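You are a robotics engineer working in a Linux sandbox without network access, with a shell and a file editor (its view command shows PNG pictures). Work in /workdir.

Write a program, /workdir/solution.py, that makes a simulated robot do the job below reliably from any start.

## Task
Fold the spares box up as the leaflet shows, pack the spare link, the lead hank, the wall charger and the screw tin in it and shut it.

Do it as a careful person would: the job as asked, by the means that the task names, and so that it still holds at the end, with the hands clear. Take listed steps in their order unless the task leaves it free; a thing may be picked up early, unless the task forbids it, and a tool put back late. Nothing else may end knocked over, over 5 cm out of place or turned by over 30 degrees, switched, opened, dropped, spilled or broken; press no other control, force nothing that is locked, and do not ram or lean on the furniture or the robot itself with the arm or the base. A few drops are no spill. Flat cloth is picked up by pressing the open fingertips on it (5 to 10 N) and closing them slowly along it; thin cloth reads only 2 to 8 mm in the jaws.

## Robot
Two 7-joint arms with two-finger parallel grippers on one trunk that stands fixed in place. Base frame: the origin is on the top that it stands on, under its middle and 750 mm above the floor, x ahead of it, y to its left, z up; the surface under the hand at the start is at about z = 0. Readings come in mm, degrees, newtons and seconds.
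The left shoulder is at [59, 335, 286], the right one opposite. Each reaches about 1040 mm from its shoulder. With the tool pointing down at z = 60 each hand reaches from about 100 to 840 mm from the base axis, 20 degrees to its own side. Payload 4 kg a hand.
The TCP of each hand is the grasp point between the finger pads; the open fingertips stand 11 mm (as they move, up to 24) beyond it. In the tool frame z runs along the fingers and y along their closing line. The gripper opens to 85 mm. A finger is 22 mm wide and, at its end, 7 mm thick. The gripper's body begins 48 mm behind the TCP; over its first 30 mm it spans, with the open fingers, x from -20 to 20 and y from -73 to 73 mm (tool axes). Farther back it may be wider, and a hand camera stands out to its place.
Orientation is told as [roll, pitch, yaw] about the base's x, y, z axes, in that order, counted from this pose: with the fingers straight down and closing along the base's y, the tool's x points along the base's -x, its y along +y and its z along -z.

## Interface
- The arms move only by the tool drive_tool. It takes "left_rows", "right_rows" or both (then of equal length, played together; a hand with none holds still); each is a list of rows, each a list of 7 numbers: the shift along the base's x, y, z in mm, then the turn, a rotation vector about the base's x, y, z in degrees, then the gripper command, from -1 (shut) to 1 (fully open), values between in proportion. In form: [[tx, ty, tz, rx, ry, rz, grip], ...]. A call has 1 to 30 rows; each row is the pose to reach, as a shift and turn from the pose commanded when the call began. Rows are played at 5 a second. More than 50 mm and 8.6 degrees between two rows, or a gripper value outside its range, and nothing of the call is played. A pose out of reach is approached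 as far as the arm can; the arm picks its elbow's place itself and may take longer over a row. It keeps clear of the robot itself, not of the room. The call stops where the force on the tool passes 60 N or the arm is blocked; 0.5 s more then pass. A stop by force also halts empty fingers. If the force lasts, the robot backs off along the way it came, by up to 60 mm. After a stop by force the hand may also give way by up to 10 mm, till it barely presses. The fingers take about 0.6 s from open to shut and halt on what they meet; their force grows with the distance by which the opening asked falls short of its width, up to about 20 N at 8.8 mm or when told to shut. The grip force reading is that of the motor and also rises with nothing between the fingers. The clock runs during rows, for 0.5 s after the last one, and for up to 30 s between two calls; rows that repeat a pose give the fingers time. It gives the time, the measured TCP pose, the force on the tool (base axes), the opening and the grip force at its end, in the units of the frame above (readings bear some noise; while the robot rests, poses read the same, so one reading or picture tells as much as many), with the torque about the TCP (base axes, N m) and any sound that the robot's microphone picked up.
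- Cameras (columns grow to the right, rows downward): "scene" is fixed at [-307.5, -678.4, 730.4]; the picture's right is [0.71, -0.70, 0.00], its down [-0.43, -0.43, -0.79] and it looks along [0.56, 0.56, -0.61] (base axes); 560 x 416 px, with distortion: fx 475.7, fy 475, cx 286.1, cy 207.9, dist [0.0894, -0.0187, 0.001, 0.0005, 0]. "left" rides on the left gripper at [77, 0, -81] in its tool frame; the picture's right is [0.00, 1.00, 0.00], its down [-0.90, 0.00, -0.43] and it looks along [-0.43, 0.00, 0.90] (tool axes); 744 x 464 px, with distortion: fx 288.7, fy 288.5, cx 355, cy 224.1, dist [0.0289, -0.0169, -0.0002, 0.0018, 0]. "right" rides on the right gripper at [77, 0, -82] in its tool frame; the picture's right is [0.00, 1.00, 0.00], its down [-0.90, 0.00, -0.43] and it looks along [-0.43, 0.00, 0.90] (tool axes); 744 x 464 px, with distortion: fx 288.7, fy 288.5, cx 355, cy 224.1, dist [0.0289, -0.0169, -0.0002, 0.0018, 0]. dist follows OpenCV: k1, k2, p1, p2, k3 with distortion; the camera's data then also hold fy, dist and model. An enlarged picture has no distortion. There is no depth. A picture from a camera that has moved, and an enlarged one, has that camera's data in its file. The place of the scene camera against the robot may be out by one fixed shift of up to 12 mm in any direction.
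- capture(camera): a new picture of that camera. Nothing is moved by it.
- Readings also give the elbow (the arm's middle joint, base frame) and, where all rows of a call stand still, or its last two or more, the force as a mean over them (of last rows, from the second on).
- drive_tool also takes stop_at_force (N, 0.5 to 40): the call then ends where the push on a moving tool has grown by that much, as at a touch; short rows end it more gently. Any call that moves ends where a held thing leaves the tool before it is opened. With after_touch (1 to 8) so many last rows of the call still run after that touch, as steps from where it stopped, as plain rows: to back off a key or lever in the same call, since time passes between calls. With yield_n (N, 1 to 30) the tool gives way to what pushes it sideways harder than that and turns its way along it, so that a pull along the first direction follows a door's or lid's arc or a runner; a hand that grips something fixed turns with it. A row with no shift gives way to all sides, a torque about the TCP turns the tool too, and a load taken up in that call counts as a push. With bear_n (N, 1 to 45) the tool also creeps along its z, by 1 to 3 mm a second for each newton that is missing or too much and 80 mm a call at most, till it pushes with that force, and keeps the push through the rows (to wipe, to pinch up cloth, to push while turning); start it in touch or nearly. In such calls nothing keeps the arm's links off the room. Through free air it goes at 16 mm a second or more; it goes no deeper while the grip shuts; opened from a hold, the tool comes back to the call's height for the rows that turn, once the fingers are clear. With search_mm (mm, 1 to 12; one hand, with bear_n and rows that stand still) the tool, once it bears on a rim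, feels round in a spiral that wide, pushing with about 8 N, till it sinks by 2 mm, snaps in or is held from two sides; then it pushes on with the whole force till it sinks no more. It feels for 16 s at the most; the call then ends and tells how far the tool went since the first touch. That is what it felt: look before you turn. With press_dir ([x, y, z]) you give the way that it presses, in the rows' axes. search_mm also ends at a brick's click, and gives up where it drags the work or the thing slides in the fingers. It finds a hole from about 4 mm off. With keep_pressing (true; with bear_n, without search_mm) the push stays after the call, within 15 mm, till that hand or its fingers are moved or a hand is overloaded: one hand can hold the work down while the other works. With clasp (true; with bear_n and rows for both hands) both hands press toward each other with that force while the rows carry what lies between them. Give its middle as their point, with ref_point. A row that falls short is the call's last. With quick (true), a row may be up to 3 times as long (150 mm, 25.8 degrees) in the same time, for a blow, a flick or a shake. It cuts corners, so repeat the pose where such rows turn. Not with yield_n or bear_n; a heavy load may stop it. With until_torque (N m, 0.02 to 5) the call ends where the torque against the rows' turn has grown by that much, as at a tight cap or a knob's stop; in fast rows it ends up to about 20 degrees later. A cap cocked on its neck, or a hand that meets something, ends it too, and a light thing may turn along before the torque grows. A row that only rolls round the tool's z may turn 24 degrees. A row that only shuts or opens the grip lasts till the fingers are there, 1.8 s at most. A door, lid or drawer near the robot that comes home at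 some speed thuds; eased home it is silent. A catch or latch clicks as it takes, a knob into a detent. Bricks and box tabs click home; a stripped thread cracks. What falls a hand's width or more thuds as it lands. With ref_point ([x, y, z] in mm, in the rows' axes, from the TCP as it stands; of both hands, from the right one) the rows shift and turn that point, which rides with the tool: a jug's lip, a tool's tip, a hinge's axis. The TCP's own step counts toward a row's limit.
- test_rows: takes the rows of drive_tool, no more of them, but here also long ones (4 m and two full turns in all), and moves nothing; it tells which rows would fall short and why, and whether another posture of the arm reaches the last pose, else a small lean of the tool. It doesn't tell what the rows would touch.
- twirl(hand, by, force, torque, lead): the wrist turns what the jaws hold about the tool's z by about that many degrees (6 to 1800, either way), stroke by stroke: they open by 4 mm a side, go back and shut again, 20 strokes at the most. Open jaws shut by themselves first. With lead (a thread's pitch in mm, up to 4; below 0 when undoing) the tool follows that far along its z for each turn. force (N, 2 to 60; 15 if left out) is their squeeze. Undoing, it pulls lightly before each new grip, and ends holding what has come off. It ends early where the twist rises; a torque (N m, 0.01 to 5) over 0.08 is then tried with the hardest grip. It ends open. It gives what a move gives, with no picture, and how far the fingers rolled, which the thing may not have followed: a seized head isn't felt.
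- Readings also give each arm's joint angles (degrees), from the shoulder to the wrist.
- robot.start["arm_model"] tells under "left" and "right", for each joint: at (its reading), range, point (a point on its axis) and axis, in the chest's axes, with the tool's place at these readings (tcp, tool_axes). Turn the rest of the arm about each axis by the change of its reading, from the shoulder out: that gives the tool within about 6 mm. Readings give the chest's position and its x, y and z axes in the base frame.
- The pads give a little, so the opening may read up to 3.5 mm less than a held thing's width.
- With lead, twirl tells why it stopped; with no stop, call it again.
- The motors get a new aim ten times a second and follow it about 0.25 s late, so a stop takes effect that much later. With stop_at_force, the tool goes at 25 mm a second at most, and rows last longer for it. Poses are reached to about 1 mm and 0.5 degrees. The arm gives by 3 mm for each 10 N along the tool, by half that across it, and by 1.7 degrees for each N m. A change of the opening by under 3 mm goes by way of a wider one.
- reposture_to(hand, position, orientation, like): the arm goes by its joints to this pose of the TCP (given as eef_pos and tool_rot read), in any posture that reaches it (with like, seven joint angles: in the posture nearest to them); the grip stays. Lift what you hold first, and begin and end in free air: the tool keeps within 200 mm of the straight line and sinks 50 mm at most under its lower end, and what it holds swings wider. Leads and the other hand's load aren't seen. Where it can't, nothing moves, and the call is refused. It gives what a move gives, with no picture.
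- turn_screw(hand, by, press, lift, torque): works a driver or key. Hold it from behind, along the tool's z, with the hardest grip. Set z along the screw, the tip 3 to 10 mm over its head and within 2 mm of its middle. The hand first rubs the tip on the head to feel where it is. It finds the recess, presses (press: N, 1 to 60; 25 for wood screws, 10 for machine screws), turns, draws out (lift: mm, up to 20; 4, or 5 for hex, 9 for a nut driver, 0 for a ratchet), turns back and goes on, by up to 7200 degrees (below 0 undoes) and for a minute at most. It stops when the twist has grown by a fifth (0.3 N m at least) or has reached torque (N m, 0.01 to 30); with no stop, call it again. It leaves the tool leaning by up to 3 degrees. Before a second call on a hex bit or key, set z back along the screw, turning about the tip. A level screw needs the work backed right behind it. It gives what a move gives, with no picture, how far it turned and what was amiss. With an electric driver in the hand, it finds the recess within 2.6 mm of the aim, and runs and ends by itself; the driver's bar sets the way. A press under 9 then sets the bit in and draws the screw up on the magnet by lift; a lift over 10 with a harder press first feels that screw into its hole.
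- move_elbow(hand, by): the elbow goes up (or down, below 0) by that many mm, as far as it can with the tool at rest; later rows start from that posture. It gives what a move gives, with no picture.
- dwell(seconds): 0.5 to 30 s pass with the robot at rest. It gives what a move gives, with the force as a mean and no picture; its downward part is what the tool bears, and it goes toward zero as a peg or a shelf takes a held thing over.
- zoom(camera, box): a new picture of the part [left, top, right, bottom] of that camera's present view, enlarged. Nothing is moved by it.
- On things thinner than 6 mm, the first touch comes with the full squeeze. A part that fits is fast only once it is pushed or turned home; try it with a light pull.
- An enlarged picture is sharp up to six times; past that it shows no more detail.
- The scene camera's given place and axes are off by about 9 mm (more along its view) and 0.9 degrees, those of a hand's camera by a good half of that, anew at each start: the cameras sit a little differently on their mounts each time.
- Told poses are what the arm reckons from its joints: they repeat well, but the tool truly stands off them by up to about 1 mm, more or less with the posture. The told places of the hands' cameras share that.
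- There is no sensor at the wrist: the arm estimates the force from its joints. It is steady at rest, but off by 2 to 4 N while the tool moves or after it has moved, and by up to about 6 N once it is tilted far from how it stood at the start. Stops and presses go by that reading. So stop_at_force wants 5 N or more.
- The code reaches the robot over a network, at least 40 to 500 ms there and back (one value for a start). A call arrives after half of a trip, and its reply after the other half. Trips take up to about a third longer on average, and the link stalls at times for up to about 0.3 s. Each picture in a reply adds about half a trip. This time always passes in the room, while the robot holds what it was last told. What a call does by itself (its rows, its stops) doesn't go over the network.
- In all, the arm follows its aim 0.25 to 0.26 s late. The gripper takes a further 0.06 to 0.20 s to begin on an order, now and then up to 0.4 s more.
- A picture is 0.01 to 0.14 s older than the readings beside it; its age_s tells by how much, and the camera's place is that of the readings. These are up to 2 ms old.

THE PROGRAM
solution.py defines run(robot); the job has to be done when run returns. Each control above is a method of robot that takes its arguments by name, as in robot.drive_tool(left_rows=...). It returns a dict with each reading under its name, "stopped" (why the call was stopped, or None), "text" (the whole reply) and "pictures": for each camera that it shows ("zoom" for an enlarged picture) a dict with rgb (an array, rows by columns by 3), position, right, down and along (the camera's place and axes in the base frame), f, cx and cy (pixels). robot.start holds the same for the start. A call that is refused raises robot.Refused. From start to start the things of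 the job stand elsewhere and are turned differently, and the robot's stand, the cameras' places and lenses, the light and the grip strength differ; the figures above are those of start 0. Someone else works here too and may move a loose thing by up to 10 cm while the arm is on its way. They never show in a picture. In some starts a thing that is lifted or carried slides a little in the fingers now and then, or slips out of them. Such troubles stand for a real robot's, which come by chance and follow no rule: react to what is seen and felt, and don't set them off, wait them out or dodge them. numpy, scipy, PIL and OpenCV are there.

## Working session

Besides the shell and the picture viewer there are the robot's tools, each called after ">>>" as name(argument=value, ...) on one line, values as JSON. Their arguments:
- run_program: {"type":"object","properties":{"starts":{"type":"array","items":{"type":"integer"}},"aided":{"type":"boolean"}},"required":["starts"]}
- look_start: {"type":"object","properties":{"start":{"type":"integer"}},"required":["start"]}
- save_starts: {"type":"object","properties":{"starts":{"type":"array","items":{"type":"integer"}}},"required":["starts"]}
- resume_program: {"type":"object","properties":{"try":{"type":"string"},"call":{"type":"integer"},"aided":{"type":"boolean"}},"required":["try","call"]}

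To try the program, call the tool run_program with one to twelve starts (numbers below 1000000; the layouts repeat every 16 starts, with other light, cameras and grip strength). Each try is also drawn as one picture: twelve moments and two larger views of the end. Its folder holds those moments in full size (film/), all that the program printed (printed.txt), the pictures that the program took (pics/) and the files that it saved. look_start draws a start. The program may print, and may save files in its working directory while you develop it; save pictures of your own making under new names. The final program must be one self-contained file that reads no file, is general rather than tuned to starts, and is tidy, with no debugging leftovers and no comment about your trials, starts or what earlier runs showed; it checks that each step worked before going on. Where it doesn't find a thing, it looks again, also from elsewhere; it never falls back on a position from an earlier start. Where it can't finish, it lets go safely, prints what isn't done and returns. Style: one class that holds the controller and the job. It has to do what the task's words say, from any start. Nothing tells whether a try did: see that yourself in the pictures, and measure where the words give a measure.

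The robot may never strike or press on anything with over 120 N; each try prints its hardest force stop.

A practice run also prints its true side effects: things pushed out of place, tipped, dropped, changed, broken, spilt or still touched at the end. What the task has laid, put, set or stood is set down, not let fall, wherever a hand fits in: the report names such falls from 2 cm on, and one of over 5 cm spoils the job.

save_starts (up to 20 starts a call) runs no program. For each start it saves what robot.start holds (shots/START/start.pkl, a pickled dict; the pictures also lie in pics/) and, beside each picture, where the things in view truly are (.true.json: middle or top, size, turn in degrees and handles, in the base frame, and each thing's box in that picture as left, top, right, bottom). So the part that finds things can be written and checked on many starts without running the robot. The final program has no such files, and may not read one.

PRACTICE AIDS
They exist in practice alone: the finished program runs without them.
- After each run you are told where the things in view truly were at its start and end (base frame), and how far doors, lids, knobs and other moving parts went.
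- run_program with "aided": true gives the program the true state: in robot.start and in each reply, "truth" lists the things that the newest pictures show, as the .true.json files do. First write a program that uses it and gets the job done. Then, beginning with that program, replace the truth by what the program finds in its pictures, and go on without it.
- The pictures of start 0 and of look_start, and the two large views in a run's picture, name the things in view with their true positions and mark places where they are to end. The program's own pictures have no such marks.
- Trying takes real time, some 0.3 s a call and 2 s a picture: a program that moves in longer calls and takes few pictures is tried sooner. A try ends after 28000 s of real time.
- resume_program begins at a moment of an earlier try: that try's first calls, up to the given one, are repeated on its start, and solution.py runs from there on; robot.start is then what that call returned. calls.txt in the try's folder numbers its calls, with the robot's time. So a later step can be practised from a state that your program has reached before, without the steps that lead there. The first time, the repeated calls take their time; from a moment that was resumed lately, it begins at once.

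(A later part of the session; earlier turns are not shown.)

```bash
cd /workdir; cat src/b_model.py; cat src/g_job.py; cat src/z_dev.py
```

```text
# Each crease: the crease that carries it, a point on it and the way from it to its panel, and
# that panel's outline; all as on the flat blank. The floor is carried by nothing.
FLOOR = mirrored([(-END, 97), (END, 97)])
CREASES = {
    'front wall': (None, (-END, 0), (-1, 0), mirrored([(-104.5, 97.3), (-END, 97.3)])),
    'wall top': ('front wall', (-104.5, 0), (-1, 0), mirrored([(-111.1, 92.7), (-104.5, 92.7)])),
    'inner wall': ('wall top', (-111.1, 0), (-1, 0), mirrored([(-146.3, 90), (-111.1, 92.7)])),
    'back wall': (None, (END, 0), (1, 0), mirrored([(END, 97.3), (104.5, 97.3)])),
    'lid': ('back wall', (104.5, 0), (1, 0), mirrored([(104.5, WING), (227.5, WING)])),
    'lid flap': ('lid', (227.5, 0), (1, 0), mirrored([(227.5, 87), (257.1, 80)])),
}
for _name, _side in (('left', 1), ('right', -1)):
    for _part, _parent, _point, _out, _outline in (
            ('side', None, (0, SIDE), (0, 1), [(-EAR, SIDE), (-EAR, 134.7), (EAR, 134.7), (EAR, SIDE)]),
            ('front ear', _name + ' side', (-EAR, 0), (-1, 0), [(-EAR, 99), (-112, 99), (-112, 122), (-92.5, 132.5), (-EAR, 132.5)]),
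            ('back ear', _name + ' side', (EAR, 0), (1, 0), [(EAR, 100), (EAR, 133), (89.5, 133), (109, 123.5), (109, 100)]),
            ('lid wing', 'lid', (0, WING), (0, 1), [(111, WING), (144, 120), (209, 120), (220, WING)])):
        CREASES[f'{_name} {_part}'] = (_parent, *[np.multiply(p, (1, _side)) for p in (_point, _out, _outline)])

LEAFLET = (193.0, 420.0, 268.0)     # it stands like a tent: width, length of its ridge, height


def ear_name(side, end):
    return f"{'left' if side > 0 else 'right'} {'back' if end > 0 else 'front'} ear"


def from_leaflet(points, leaflet):
    """How far points lie from the standing leaflet."""
    width, length, height = LEAFLET
    across, along = np.moveaxis(np.abs(from_base(points, leaflet)), -1, 0)
    slope = ((across - width / 2) * height + points[..., 2] * width / 2) / np.hypot(height, width / 2)
    over = np.stack([np.maximum(slope, points[..., 2] - height), along - length / 2], -1)
    return np.linalg.norm(np.maximum(over, 0), axis=-1) + np.minimum(over.max(-1), 0)


def panels(angles, depth=CARD / 2):
    """The panels' outlines in the box frame with the creases at these angles, at a depth in the card."""
    frames = {None: (np.eye(3), np.zeros(3))}
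    outlines = [np.column_stack([FLOOR, [depth] * len(FLOOR)])]
    for name, (parent, point, out, outline) in CREASES.items():
        axes, origin = frames[parent]
        point = np.array([*point, CARD / 2])
        bend = turn(np.multiply((out[1], -out[0], 0), angles[name]))
        frames[name] = axes, origin = axes @ bend, origin + axes @ (point - bend @ point)
        outlines.append(np.column_stack([outline, [depth] * len(outline)]) @ axes.T + origin)
    return outlines

    # ------------------------------------------------------------------ the job

    def back_off(self):
        """After trouble: put down what is held, free the fingers and take both hands away."""
        widths = {hand: self.state[hand + '_gripper_width'] for hand in HANDS}
        if self.load and widths[self.load] > 1:
            try:
                self.set_down(self.load, 10)
            except Slipped:
                pass
        for hand in sorted(HANDS, key=widths.get, reverse=True):    # a hand that holds the box down leaves last
            if self.aim[hand][2] < self.height + 40 and widths[hand] > 1:
                on_card = not self.load and outside(self.aim[hand], self.box, (400, 2 * SIDE + 40)) < 0
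                self.go(hand, [changed(self.measured(hand), opening=min(widths[hand] + (36 if on_card else 11), 85))] * 4)
            if self.aim[hand][2] < self.height + 40:
                self.go(hand, [changed(self.aim[hand], z=max(self.aim[hand][2] + 30, self.height))])
        self.load = None
        self.go_home()

    def until(self, what, done, act, tries=4):
        """Look, and act until the look shows that the step is done."""
        for attempt in range(tries + 1):
            if done():
                return
            if attempt == tries:
                raise Trouble(f'could not {what}')
            try:
                act(attempt)
            except Trouble as trouble:
                print(f'While trying to {what}: {trouble}.')
                self.back_off()

    def stage(self, x, facing=0):
        """The box pose to start from when a place for some work is sought."""
        y = 35.0
        if self.leaflet is not None and self.leaflet[0] > 0:
            near = np.abs(self.leaflet[1]) - LEAFLET[1] / 2
            y = -np.sign(self.leaflet[1]) * max(y, 180 - near)
        return np.array([min(x, self.wall_x - 268), y, facing], float)

    def fold(self, name, least, work, wanted):
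        def act(attempt):
            try:
                for side in SIDES:
                    if name == 'front wall' and self.angles[side + ' side'] < 83:
                        self.move_box(self.box, [side])
                        self.unsure.add(side + ' side')
                        self.see_box()
                self.perform(work(attempt), wanted)
            finally:
                self.unsure.add(name)

        def done():
            self.see_box()
            return self.angles[name] + (name == 'inner wall') * self.angles['wall top'] >= least

        self.until(f'fold the {name}', done, act)

    def fold_tray(self):
        facing = 0 if abs(wrap(self.box[2])) < 90 else 180
        wanted = self.stage(222, facing)
        order = sorted(SIDES, key=lambda name: not self.cast(self.choices(self.side_work(SIGN[name])), self.box, 2))
        for name in order:
            self.fold(f'{name} side', 76, lambda attempt: self.side_work(SIGN[name], attempt), wanted)
        for name in order[::-1]:
            self.fold(f'{name} back ear', 80, lambda _: self.ear_work(SIGN[name], 1), wanted)
            self.fold(f'{name} front ear', 55, lambda _: self.ear_work(SIGN[name], -1), wanted)
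        self.fold('inner wall', 55, self.curl_work, wanted)
        self.fold('front wall', 85, self.roll_work, wanted)

    def fold_lid(self):
        wanted = self.stage(min(160, self.edge_x - 205))
        for name in SIDES:
            self.fold(f'{name} lid wing', 40, lambda attempt: self.wing_work(SIGN[name], attempt), wanted)
        self.fold('lid flap', 60, self.flap_work, wanted)

    def pack(self):
        for name, (_, place) in THINGS.items():
            def done():
                self.see_box()
                self.see_things()
                return self.is_packed(name)

            def act(_):
                self.carry(name, [(*to_base(place[:2], self.box), self.box[2] + place[2], CARD)])

            self.until(f'pack the {name}', done, act, 6)
            self.packed.append(name)

    def is_packed(self, name):
        balls = thing_balls(name, self.things[name])
        return bool((np.abs(from_base(balls, self.box) - (2, 0)) + balls[:, 3:] < (END - 2, SIDE)).all())

    def shut(self):
        def done():
            self.see_box()
            return self.angles['back wall'] > 83 and self.angles['back wall'] + self.angles['lid'] > 176

        def act(_):
            try:
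                tucked = self.angles['back wall'] + self.angles['lid'] > 140
                self.perform(self.close_work() if tucked else self.tuck_work(), self.stage(215))
            finally:
                self.unsure.add('lid')

        self.fold('back wall', 12, self.lift_work, self.stage(175))
        self.height = TRAVEL_Z + 65
        self.fold('back wall', 40, self.raise_work, self.stage(165))
        self.until('shut the lid', done, act, 7)

    def do(self):
        self.survey()
        self.fold_tray()
        self.fold_lid()
        self.pack()
        self.shut()


import builtins, time
def print(*a):
    with open('log.txt','a') as f: builtins.print(*a,file=f)
np.set_printoptions(suppress=True,precision=1,linewidth=200)
SHORT={'left side':'SL','right side':'SR','left front ear':'eLF','right front ear':'eRF','left back ear':'eLB','right back ear':'eRB','front wall':'h1','wall top':'h2','inner wall':'h3','back wall':'BW','lid':'lid','lid flap':'flap','left lid wing':'WL','right lid wing':'WR'}
class Dev(BoxJob):
    verbose=True; spy=False
    def __init__(s,robot):
        s.calls=0; super().__init__(Counter(robot,s)); s.truth={}; s.last={}; s.note(s.state); s.infold=False
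    def resume(s,yaws,openings=(0,0)):
        for h,y,w in zip(HANDS,yaws,openings): s.aim[h][3]=y; s.aim[h]=s.measured(h); s.aim[h][6]=w
    def note(s,r):
        s.now=set()
        for t in r.get('truth') or []: n=t['name'].replace('spares box ',''); s.truth[n]=t; s.now.add(n)
        if 'lid' in s.now and 'back wall' not in s.now and s.box is not None and 'pivot' in s.truth['lid']:
            p=s.truth['lid']['pivot']; B=s.true_box(); b=np.degrees(np.arctan2(p[2]-1.5,from_base(p,s.box if B is None else B)[0]-END))
            if p[2]>3: s.truth['back wall']=dict(s.truth.get('back wall',{}),now=round(b,1)); s.now.add('BWx')
    def true_box(s):
        L={'spares box':(0,0),'back wall':(66.6,0),'front wall':(-66.6,0),'left side':(0,96.45),'right side':(0,-96.45)}
        for n,q,par in (('lid',(104.5,0),['back wall']),('lid flap',(227.5,0),['back wall','lid'])):
            if all(k in s.truth and abs(s.truth[k]['now'])<2 for k in par): L[n]=q
        ks=[k for k in L if k in s.now]
        if len(ks)<2: return None
        A=np.array([L[k] for k in ks],float); P=np.array([s.truth[k].get('pivot',s.truth[k]['centre'])[:2] for k in ks])
        a=np.degrees(np.angle((((P-P.mean(0))@[1,1j])*np.conj((A-A.mean(0))@[1,1j])).sum()))
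        return np.array([*(P.mean(0)-spin(A.mean(0),a)),a])
    def go(s,hand,poses,step=35.,**o):
        n=len(s.heard)
        try: return super().go(hand,poses,step,**o)
        finally:
            r=s.state; s.note(r); now=s.now
            if s.spy and r[hand+'_eef_pos'][2]<200 and abs(r[hand+'_eef_pos'][2]-140)>2: s.note(s.robot.capture(camera='scene')); s.now|=now
            a={SHORT[k]:s.truth[k]['now'] for k in s.truth if k in SHORT}
            ch=' '.join('%s=%.0f'%(k,v) for k,v in sorted(a.items()) if abs(v-s.last.get(k,0))>1.9 and not s.last.__setitem__(k,v))
            b=s.true_box()
            if b is not None and not np.allclose(s.last.get('box',0),b,atol=1.5): s.last['box']=b; ch+=' box'+str(b)
            m=s.measured(hand); B=s.box if s.box is not None else np.zeros(3)
            g=lambda v:'('+','.join('%.0f'%x for x in v)+')'
            F=np.array(r[hand+'_wrist_force']); e=m[:3]-s.aim[hand][:3]
            if s.verbose and (m[2]<240 or ch or r['stopped']): print('%4.0f %s p%s e%s F%s w%.0f g%.0f'%(r['time'],hand[0],g([*from_base(m,B),m[2]]),g([*spin(e[:2],-B[2]),e[2]]),g([*spin(F[:2],-B[2]),F[2]]),r[hand+'_gripper_width'],r[hand+'_grip_force']),(r['stopped'] or '')[:70],s.heard[n:],'>>',ch)
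    def drive(s,paths,**o):
        if len(paths)==1: return super().drive(paths,**o)
        try: return super().drive(paths,**o)
        finally:
            r=s.state; s.note(r)
            if s.spy: s.snap((20,0,50),70); s.note(s.robot.capture(camera='scene'))
            a={SHORT[k]:s.truth[k]['now'] for k in s.truth if k in SHORT}
            ch=' '.join('%s=%.0f'%(k,v) for k,v in sorted(a.items()) if abs(v-s.last.get(k,0))>.9 and not s.last.__setitem__(k,v))
            g=lambda v:'('+','.join('%.0f'%x for x in v)+')'; B=s.box
            print('%4.0f'%r['time'],*['%s p%s F%s'%(h[0],g([*from_base(s.measured(h),B),s.measured(h)[2]]),g(r[h+'_wrist_force'])) for h in HANDS],(r['stopped'] or '')[:70],[l for l in r['text'].splitlines() if l.startswith('heard')],'>>',ch,s.true_box())
    def swing(s,hand,pose):
        t=s.state['time']; a=s.aim[hand]
        try: ok=super().swing(hand,pose)
        except Trouble: print(s.state['text']); raise
        s.note(s.state)
        print('%4.0f %s swing'%(s.state['time'],hand[0]),ok,a[:4],'->',pose[:6],'dt %.1f'%(s.state['time']-t),'e',(s.measured(hand)-pose)[:6],'dq',(s.state[hand+'_joint angles']-posture(hand,pose)).round())
        return ok
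    def back_off(s):
        print(s.state['text']); super().back_off()
    def set_up(s,work,wanted):
        t=time.process_time(); c=super().set_up(work,wanted)
        print('  cast',c[0],'start',c[1][0][0],'hold',c[2],'press',c[3],'box',s.box,'cpu %.1f'%(time.process_time()-t)); return c
    def move_box(s,goal,*a):
        print('  move box',s.box,'->',goal,*a); return super().move_box(goal,*a)
    def snap(s,p=(0,0,20),r=160):
        cam=s.robot.capture(camera='scene')['pictures']['scene']; d=to_base(p,s.box)-cam['position']
        u,v=[cam['f']*(d@cam[k])/(d@cam['along'])+cam[c] for k,c in (('right','cx'),('down','cy'))]
        s.robot.zoom(camera='scene',box=[int(max(u-r*.7,0)),int(max(v-r*.6,0)),int(u+r*.7),int(v+r*.4)])
    def until(s,what,*a):
        print('==',what,'call',s.calls); s.spy=False; return super().until(what,*a[:2],3)
    def plan_carry(s,name,goals):
        t=time.process_time(); p=super().plan_carry(name,goals)
        print('  carry',name,s.things[name],p and (p[0],p[1][0],p[1][-1]),'cpu %.1f'%(time.process_time()-t)); return p
class Counter:
    def __init__(s,robot,owner): s.r=robot; s.o=owner; s.start=robot.start; s.Refused=robot.Refused
    def __getattr__(s,n):
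        f=getattr(s.r,n)
        def g(*a,**k):
            s.o.calls+=1
            try: return f(*a,**k)
            except s.Refused as e: print('REFUSED',n,e); raise
        return g
import pickle
class Aided(Dev):
    nshot=0
    def mount_cam(s,hand):
        M=tool_axes(s.aim[hand])
        return s.aim[hand][:3]+M@[77,0,-81], np.array([[0,1,0],[-.9,0,-.43],[-.43,0,.9]])@M.T, dict(f=288.7,cx=365,cy=228)
    def shot(s,kind,hand,points=None):
        if points is None: r=s.robot.capture(camera=hand); pic=r['pictures'][hand]
        else:
            pos,ax,p=s.mount_cam(hand); d=(points-pos)@ax.T; uv=d[:,:2]/np.maximum(d[:,2:],20)*p['f']+[p['cx'],p['cy']]
            lo=np.maximum(uv.min(0)-20,0); hi=np.minimum(uv.max(0)+20,[744,464])
            r=s.robot.zoom(camera=hand,box=[int(v) for v in (*lo,*hi)]); pic=r['pictures']['zoom']
        s.note(r); s.take(); pic=dict(pic); pic['rgb']=cv2.imencode('.png',pic['rgb'])[1]
        st={k:v for k,v in s.state.items() if k not in('pictures','truth')}
        pickle.dump(dict(kind=kind,hand=hand,pic=pic,state=st,aim=dict(s.aim),truth=dict(s.truth),now=set(s.now),box=s.box,angles=dict(s.angles),things=dict(s.things),leaflet=s.leaflet,unsure=set(s.unsure),call=s.calls),open('shot_%03d.pkl'%s.nshot,'wb')); s.nshot+=1
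    def take(s):
        b=s.true_box()
        if b is not None: s.box=b
        for k in CREASES:
            if k in s.truth: s.angles[k]=s.truth[k]['now']
        for k in THINGS:
            if k in s.now or (k in s.truth and k not in s.things): s.things[k]=np.array([*s.truth[k]['centre'][:2],s.truth[k]['yaw']])
        t=s.truth.get('box leaflet')
        if t: s.leaflet=np.array([*t['centre'][:2],t['yaw']+90])
    def corners(s): return to_base(np.vstack(panels(s.angles)+(panels({**s.angles,'back wall':60,'lid':10})+panels({**s.angles,'back wall':70,'lid':50}) if s.packed[3:] else [])),s.box)
    def rest(s,h): s.go(h,[s.aim[h]])
    def survey(s):
        s.take()
        for h in HANDS:
            if s.aim[h][2]<330: s.go(h,[changed(s.aim[h],z=330)])
        s.go_home()
        for h in HANDS: s.shot('home',h)
        if abs(s.box[2])<90: s.wall_x=490
        else: s.edge_x=337
        for h in HANDS:
            s.shot('flat',h,s.corners())
            s.travel(h,s.home(h,(230,110,310,180,0,0,0))); s.shot('cal',h); s.go_home(h)
        print('survey',s.box,s.leaflet,s.things)
    def see_box(s):
        s.go_home()
        if s.unsure or s.state is not getattr(s,'seen',None):
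            for h in HANDS: s.shot('box',h,s.corners())
            s.seen=s.state
        if s.unsure: print('  seen',{SHORT[k]:v for k,v in s.angles.items() if abs(v)>2})
        s.unsure=set()
    def check_box(s,h):
        b=s.box; s.shot('check',h)
        if np.abs(wrap(s.box-b)).max()>5: raise Trouble('the box has moved')
        s.box=b
    def see_things(s):
        if s.state is not getattr(s,'seen2',None):
            for h in HANDS: s.shot('things',h)
            s.seen2=s.state
    def see_thing(s,name,hand):
        s.rest(hand); s.shot('thing '+name,hand)
```

```bash
cd /workdir; cat src/c_ctl.py
```

```text
class BoxJob:
    """The controller of both arms and the job that it does."""

    wing_most, flap_most = 102, 175

    def __init__(self, robot):
        self.robot = robot
        self.state = robot.start
        self.aim = {}                   # the pose last commanded to each hand
        for hand in HANDS:
            self.aim[hand] = np.array([0, 0, 0, 0, 0, 0, min(self.state[hand + '_gripper_width'], 85.0)])
            self.aim[hand] = self.measured(hand)
        self.heard = ''
        self.box = None                 # pose of the box
        self.angles = dict.fromkeys(CREASES, 0.0)
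        self.things = {}                # pose of each thing that lies on the table
        self.leaflet = None
        self.wall_x = self.edge_x = np.inf
        self.unsure = set()             # creases that were worked on since they were last seen
        self.packed = []
        self.load = None                # the hand that carries something
        self.shunned = []               # grips that have not worked
        self.height = TRAVEL_Z          # at which the hands pass over the box
        self.berth = 4                  # kept from the stand; it grows when the robot holds a move back

    # ------------------------------------------------------------------ moving the arms

    def measured(self, hand):
        yaw, *lean = yaw_and_lean(Rotation.from_euler('xyz', self.state[hand + '_tool_rot'], degrees=True).as_matrix() @ TOOL_DOWN)
        last = self.aim[hand]
        return np.array([*self.state[hand + '_eef_pos'], last[3] + wrap(yaw - last[3]), *lean, last[6]])

    def rows(self, hand, poses):
        start = self.aim[hand]
        turns = Rotation.from_matrix(tool_axes(poses) @ tool_axes(start).T).as_rotvec(degrees=True)
        return np.column_stack([poses[:, :3] - start[:3], turns, poses[:, 6] / 42.5 - 1]).tolist()

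    def go(self, hand, poses, step=35.0, **options):
        """Lead a hand along the poses. True if a touch that was asked for has ended the move."""
        return self.drive({hand: in_steps(self.aim[hand], poses, step)}, **options)

    def drive(self, paths, carrying=False, **options):
        """Lead one hand along its rows, or both along equally many."""
        moving, count = list(paths), max(map(len, paths.values()))
        paths = {hand: paths.get(hand, np.tile(self.aim[hand], (count, 1))) for hand in HANDS}
        while len(paths['left']):
            self.state = self.robot.drive_tool(**{hand + '_rows': self.rows(hand, paths[hand][:20]) for hand in moving}, **options)
            text, stopped = self.state['text'], self.state['stopped']
            self.heard += ' '.join(line for line in text.splitlines() if line.startswith('heard'))
            if not stopped and 'short by' not in text:
                self.aim = {hand: path[:20][-1] for hand, path in paths.items()}
                paths = {hand: path[20:] for hand, path in paths.items()}
                continue
            moving = HANDS if stopped else moving
            self.aim.update({hand: self.measured(hand) for hand in moving})
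            if not stopped:
                self.berth += 3 * ("robot's body" in text)
                raise Trouble('an arm cannot reach its pose')
            if 'held thing left' not in stopped:
                if 'stop_at_force' in options:
                    return True
                raise Trouble(stopped)
            if carrying:
                raise Slipped('the hand has lost what it held')
            row = int(stopped.split('row ')[1].split()[0]) - 1      # only the card has slid off a pad: go on
            for hand, path in paths.items():
                self.aim[hand][6] = path[row, 6]
                paths[hand] = np.vstack([np.linspace(self.aim[hand], path[row], 4)[1:-1], path[row:]])
        return False

    def free_room(self, balls):
        """For each set of balls, its least distance from the robot's stand, the wall or the leaflet."""
        room = np.minimum(from_stand(balls) - self.berth, self.wall_x - balls[..., 0])
        if self.leaflet is not None:
            room = np.minimum(room, from_leaflet(balls, self.leaflet))
        return (room - balls[..., 3]).min(-1)

    def room(self, hand, poses, balls=None):
        """For each pose, the least room round the hand or before the end of the arm's range."""
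        poses = np.atleast_2d(poses)
        line = arm_line(hand, poses)
        yaw = SIGN[hand] * poses[:, 3] - np.degrees(np.arctan2(line[:, 1], line[:, 0]))
        span = np.linalg.norm(line, axis=1)
        more_yaw = np.interp(span, (300, 380), (28, 0))     # a folded arm gains it by swinging its elbow
        return np.min([self.free_room(hand_balls(poses) if balls is None else balls),
                       span - REACH[0], REACH[1] - span, yaw - YAW_RANGE[0], YAW_RANGE[1] + more_yaw - yaw], axis=0)

    def arm_balls(self, hand):
        """Balls that enclose a whole arm as it stands."""
        joints = [SHOULDER * [1, SIGN[hand], 1], np.array(self.state[hand + '_elbow']), wrists(self.aim[hand])]
        links = np.vstack([np.linspace(a, b, 9) for a, b in zip(joints, joints[1:])])
        return np.vstack([hand_balls(self.aim[hand])[0], np.column_stack([links, np.full(len(links), 50)])])

    def card_balls(self, above):
        """Balls along the edges of the card, as far as it stands above a height, in the box frame."""
        points = np.vstack([along_outline(panel, 12) for panel in panels(self.angles)])
        points = np.vstack([points[points[:, 2] > above], [0, 0, -1000]])
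        return np.column_stack([points, np.full(len(points), 6)])

    def box_balls(self, above):
        return to_base(self.card_balls(above), self.box)

    def clearance(self, hand, poses, others):
        """The least room along a route, some more balls counted."""
        path = in_steps(poses[0], poses, 25)
        balls = hand_balls(path)
        return min(self.room(hand, path, balls).min(), gaps(balls, np.vstack(others)).min())

    @staticmethod
    def home(hand, place=HOME):
        return np.array(place, float) * [1, SIGN[hand], 1, SIGN[hand], 1, SIGN[hand], 1]

    def routes(self, hand, start, goal):
        """Routes by the joints between two poses in free air, those with room first."""
        others = np.vstack([self.arm_balls(OTHER[hand]), *([] if self.box is None else [self.box_balls(5)])])

        def least_room(balls):
            return min(self.free_room(balls).min(), gaps(balls, others).min())

        enough = min(least_room(hand_balls([start, goal])), 16) - 3
        stops = [None, *itertools.product((250, 170, 330), SIGN[hand] * np.array([110, 200, 20, -80]))]
        tight = []
        for stop, rise, sink in itertools.product(stops, (0, 240, 340), (0, 240, 340)):
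            up, over = changed(start, z=max(rise, start[2])), changed(goal, z=max(sink, goal[2]))
            poses = [start, up, *([changed(pose, x=stop[0], y=stop[1]) for pose in (up, over)] if stop else []), over, goal]
            poses = [start] + [pose for last, pose in zip(poses, poses[1:]) if np.abs(pose - last)[:6].max() > 1]
            joints = [self.state[hand + '_joint angles']] + [posture(hand, pose) for pose in poses[1:]]
            room = min((least_room(swing_balls(hand, *poses[k:k + 2], joints[k:k + 2])) for k in range(len(poses) - 1)), default=enough)
            if room >= enough:
                yield poses[1:]
            elif room > min(enough, 0) - 5:
                tight.append((room, poses[1:]))
        yield from (poses for _, poses in sorted(tight, key=lambda route: -route[0]))

    def travel(self, hand, goal):
        """Go straight up, across by the joints, so that the elbow keeps its place, and straight down."""
        if np.abs(self.aim[hand] - goal).max() < 2:
            return
        if self.aim[hand][2] < self.height - 1:
            up = changed(self.aim[hand], z=self.height)
            self.go(hand, [up, changed(up, opening=goal[6])], 45)
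        over = changed(goal, z=max(goal[2], self.height))
        for _ in range(4):
            for route in itertools.islice(self.routes(hand, self.aim[hand], over), 6):
                if not route or self.swing(hand, route[0]):
                    break
            else:
                raise Trouble(f'the {hand} hand has no free way')
            if all(self.swing(hand, pose) for pose in route[1:]):
                return np.abs(self.aim[hand] - goal).max() > 0.1 and self.go(hand, [over, goal], 45)
        raise Trouble(f'the {hand} hand has no free way')

    def swing(self, hand, pose):
        """Go to a pose by the joints. False if the robot will not."""
        orientation = Rotation.from_matrix(tool_axes(pose) @ TOOL_DOWN).as_euler('xyz', degrees=True)
        try:
            self.state = self.robot.reposture_to(hand=hand, position=pose[:3].tolist(), orientation=orientation.tolist(),
                                                 like=posture(hand, pose).tolist())
        except self.robot.Refused:
            return False
        self.aim[hand] = changed(pose, opening=self.aim[hand][6])
        if self.state['stopped']:
            self.aim = {each: self.measured(each) for each in HANDS}
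            raise Trouble(self.state['stopped'])
        return True

    def go_home(self, *hands):
        """Take the hands to their waiting places; one that is hemmed in by the other goes second."""
        first, *others = hands or sorted(HANDS, key=lambda hand: self.aim[hand][2])
        try:
            self.travel(first, self.home(first))
        except Trouble:
            self.travel(OTHER[first], self.home(OTHER[first], PARKS[-1]))
            others = first, OTHER[first]
        for hand in others:
            self.travel(hand, self.home(hand))

    def make_way(self, hand, path):
        """Take the other hand out of the way of this one's path."""
        balls = hand_balls([*path, *[changed(pose, z=self.height) for pose in path]])
        places = [self.home(OTHER[hand], place) for place in PARKS]
        self.travel(OTHER[hand], max(places, key=lambda place: min(gaps(hand_balls(place), balls).min(), 40)))

    # ------------------------------------------------------------------ working on the box

    def footprint(self):
        """Points round the card as it now stands, in the box frame."""
        corners = np.vstack([panel[:, :2] for panel in panels(self.angles)])
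        return along_outline(cv2.convexHull(corners.astype(np.float32))[:, 0], 12)

    def box_room(self, footprint, box):
        points = to_base(footprint, box)
        room = self.wall_x - points[:, 0].max()
        if self.leaflet is not None:
            room = min(room, outside(points, self.leaflet, LEAFLET).min())
        return room

    def choices(self, work):
        """Each way to do the work with all its poses, and the holds that stay out of its way."""
        holds = work.holds
        if work.swept is not None:
            card = self.card_balls(holds[:, 2].min() - 17)
            holds = holds[gaps(hand_balls(holds), np.vstack([card, *work.swept])) > -1]
        hold_balls = hand_balls(holds)
        choices = []
        for cost, strokes in work.ways:
            poses = np.vstack(strokes)
            poses = np.vstack([poses, *[changed(poses[k], z=max(z, poses[k, 2])) for k in (0, -1) for z in (90, 170)]])
            poses = poses[np.unique(np.round(poses / 9), axis=0, return_index=True)[1]]
            apart = gaps(hold_balls, hand_balls(poses))
            push = strokes[0][-1][:2] - strokes[0][0][:2]
            lever = np.abs((holds[:, :2] - strokes[0][0][:2]) @ spin(push, 90)) / (np.linalg.norm(push) + 0.1)
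            costs = cost + 0.4 * np.hypot(holds[:, 4], holds[:, 5]) + 0.15 * lever
            keep = apart > 5
            presses = work.presses
            if presses is not None:
                presses = presses[gaps(hand_balls(presses), hand_balls(strokes[-1])) > 5]
            if keep.any() and (presses is None or len(presses)):
                choices.append((costs[keep], strokes, poses, holds[keep], hold_balls[keep], apart[keep], presses))
        return choices

    def cast(self, choices, box, margin):
        """The best (hand, strokes, hold, press) with the box at this pose, or None."""
        best, top = None, -np.inf
        for costs, strokes, poses, holds, hold_balls, apart, presses in choices:
            for hand in HANDS:
                path = placed(hand, poses, box)
                room, press = self.room(hand, path).min(), None
                if presses is not None and room >= margin:
                    pressing = placed(OTHER[hand], presses, box)
                    rooms = np.minimum(self.room(OTHER[hand], pressing), SIGN[hand] * (path[0, 1] - pressing[:, 1]) - 60)
                    pick = np.argmax(np.minimum(rooms, 14) - 0.3 * np.abs(presses[:, 5]) - 3 * np.abs(sin(presses[:, 3])) - 0.01 * np.abs(pressing[:, 3]))
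                    room, press = min(room, rooms[pick]), presses[pick]
                if room < margin:
                    continue
                held = placed(OTHER[hand], holds, box)
                own_side = (SIGN[hand] * wrists(path)[:, 1]).min() - SIGN[hand] * wrists(held)[:, 1] - 40
                rooms = np.min([self.room(OTHER[hand], held, to_base(hold_balls, box)), apart + 3, own_side], axis=0)
                scores = np.minimum(np.minimum(rooms, room), 14) - costs + 0.15 * min(SIGN[hand] * path[0, 1], 0)
                scores -= 0.01 * (np.abs(held[:, 3]) + abs(path[0, 3]))
                scores[rooms < margin] = -np.inf
                if scores.max() > top:
                    best, top = (hand, strokes, holds[scores.argmax()], press), scores.max()
        return best

    def stage_for(self, cast, wanted):
        """The box pose nearest to the wanted one at which the work can be done."""
        footprint = self.footprint()
        shifts = np.array(list(itertools.product(range(-100, 101, 10), range(-80, 91, 10), (0, -8, 8))), float)
        for shift in shifts[np.argsort(np.linalg.norm(shifts * [1, 1, 3], axis=1), kind='stable')]:
            box = wanted + shift
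            if self.box_room(footprint, box) >= 8 and cast(box, 6):
                return box
        raise Trouble('there is no room to work on the box')

    def set_up(self, work, wanted):
        """Bring the box to where the work can be done and clear the table round it."""
        choices = self.choices(work)

        def cast_at(box, margin):
            rooms = [self.room(hand, placed(hand, np.vstack(strokes), box)).min() for hand, strokes in work.together.items()]
            return min(rooms, default=margin) >= margin and self.cast(choices, box, margin)

        for _ in range(4):
            cast = abs(wrap(self.box[2] - wanted[2])) < 90 and cast_at(self.box, 1)
            if not cast:
                self.move_box(self.stage_for(cast_at, wanted))
            elif not self.clear_table([self.box], hand_balls(placed(cast[0], np.vstack(cast[1]), self.box))):
                return cast
            self.see_box()
        raise Trouble('the box does not come to rest where it can be worked on')

    def perform(self, work, wanted):
        """One hand holds the box down while the other makes the strokes."""
        hand, strokes, hold, press = self.set_up(work, wanted)
        holder = OTHER[hand]
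        hold = placed(holder, hold, self.box)
        self.travel(holder, changed(hold, z=hold[2] + 100))
        self.check_box(holder)
        self.press(holder, hold, 34)
        self.travel(hand, placed(hand, strokes[0][0], self.box))
        box, anchor = self.box, self.measured(holder)[:2]
        held = len(strokes) - work.alone
        for stroke in strokes[:held]:
            self.go(hand, placed(hand, stroke, self.box))
            self.box = box + np.append(self.measured(holder)[:2] - anchor, 0)     # it slides with the holder
        if work.alone:
            self.let_go(holder)
        for stroke in strokes[held:]:
            self.go(hand, placed(hand, stroke, self.box))
        if press is not None:
            self.press_tabs(hand, press)
        if work.together:
            self.join_in(holder, work.together)
        self.go_home(hand, holder)

    def let_go(self, holder):
        """Take the hand that bears on the front wall off it, and away from the lid."""
        hold = self.aim[holder]
        top = self.measured(holder)[2]
        self.go(holder, [*[changed(hold, z=z) for z in np.linspace(hold[2], top + 2, 4)[1:]],
                         changed(hold, x=hold[0] - 8, z=top + 5), changed(hold, x=hold[0] - 8, z=top + 25)])

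    def press(self, hand, pose, force):
        """Come down on what lies under the fingertips at this pose and bear on it."""
        self.go(hand, [changed(pose, z=pose[2] + dz) for dz in (20, 10, 3, -2, -7)])
        self.bear(hand, force)

    def bear(self, hand, force):
        """Make a hand that presses down press with this force."""
        missing = force - self.state[hand + '_wrist_force'][2]
        self.go(hand, [changed(self.aim[hand], z=self.aim[hand][2] - np.clip(missing / STIFFNESS, -3, 9))])

    def move_box(self, goal, sides=SIDES):
        """Pinch a raised side, which squares it, and slide the box; to turn it round, lift it over the things."""
        swing = wrap(goal[2] - self.box[2])
        raised = [SIGN[name] for name in sides if self.angles[name + ' side'] > 55]
        if not raised:
            return self.drag_box(goal)
        lift = 36 if abs(swing) > 90 else 0
        height = 27 if self.packed else 12
        best, top = None, -np.inf
        for swing in ([swing, swing - 360 * np.sign(swing)] if lift else [swing]):
            boxes = self.box_path(goal, swing)
            for hand, side, u, yaw, lean in itertools.product(HANDS, raised, (35, 0, -30), (0, 180), (0, 10, -10)):
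                grip = tip_pose([u, side * SIDE, height], yaw, (lean, 0))
                path = np.array([placed(hand, grip, box) for box in boxes])
                path[:, 3] = path[0, 3] + boxes[:, 2] - boxes[0, 2]
                from_lid = gaps(hand_balls([changed(grip, z=z, opening=36) for z in range(50, 200, 25)]), self.card_balls(66)).min()
                room = min(self.room(hand, [changed(pose, opening=36) for pose in path]).min(), from_lid + 4)
                score = min(room, 20) - 0.4 * abs(lean) - 0.05 * abs(u - 35)
                if room > 0 and score > top:
                    best, top = (hand, grip, side, boxes, path), score
        if best is None:
            raise Trouble('no hand can move the box')
        hand, grip, side, boxes, path = best
        if self.clear_table(boxes[-1:] if lift else boxes):
            return
        lean_out = 12 * cos(self.angles['left side' if side > 0 else 'right side'])

        def astride(pose, box, opening):
            shift = spin([0, side * (opening / 12 + lean_out / 2)], box[2])
            return changed(pose, x=pose[0] + shift[0], y=pose[1] + shift[1], opening=opening)

        self.make_way(hand, path)
        self.travel(hand, changed(astride(path[0], boxes[0], 36), z=path[0, 2] + 100))
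        self.check_box(hand)
        self.go(hand, [astride(path[0], boxes[0], 36)])
        self.go(hand, [astride(path[0], boxes[0], 18), path[0], path[0], path[0]])
        width = self.state[hand + '_gripper_width']
        if not 0.5 < width < 7:
            self.go(hand, [changed(path[0], opening=36)])
            self.go_home(hand)
            raise Trouble('the hand has missed the side of the box')
        path[:, 2] += lift
        end = changed(path[-1], z=path[-1, 2] - lift)
        self.go(hand, [*path, end], 15, carrying=True)
        self.box = np.array(goal, float)
        self.go(hand, [astride(end, goal, 18), astride(end, goal, 36), astride(end, goal, 36)])
        self.go_home(hand)

    def box_path(self, goal, swing):
        """Box poses on the way to the goal. A long swing is made first, away from the post."""
        end = self.box[2] + swing
        keys = [self.box, *([(*self.box[:2], end)] if abs(swing) > 90 else []), (*goal[:2], end)]
        return np.vstack([np.linspace(a, b, int(np.abs(np.subtract(b, a)).max() / 6) + 2) for a, b in zip(keys, keys[1:])])

    def drag_box(self, goal):
        """Press both fingertips on the flat blank and slide it."""
        goal = np.array([*goal[:2], self.box[2] + np.clip(wrap(goal[2] - self.box[2]), -10, 10)])
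        boxes = self.box_path(goal, goal[2] - self.box[2])
        if self.clear_table(boxes):
            return
        options = [(hand, np.array([placed(hand, tip_pose([u, 0, CARD - 4], yaw, opening=60), box) for box in boxes]))
                   for hand in HANDS for u in (45, 0) for yaw in (0, 180)]
        hand, path = max(options, key=lambda option: min(self.room(*option).min(), 20))
        self.make_way(hand, path)
        self.travel(hand, changed(path[0], z=path[0, 2] + 100))
        self.check_box(hand)
        self.go(hand, [*[changed(path[0], z=path[0, 2] + dz) for dz in (20, 10, 4)], *path])
        self.box = goal
        self.go_home(hand)
```

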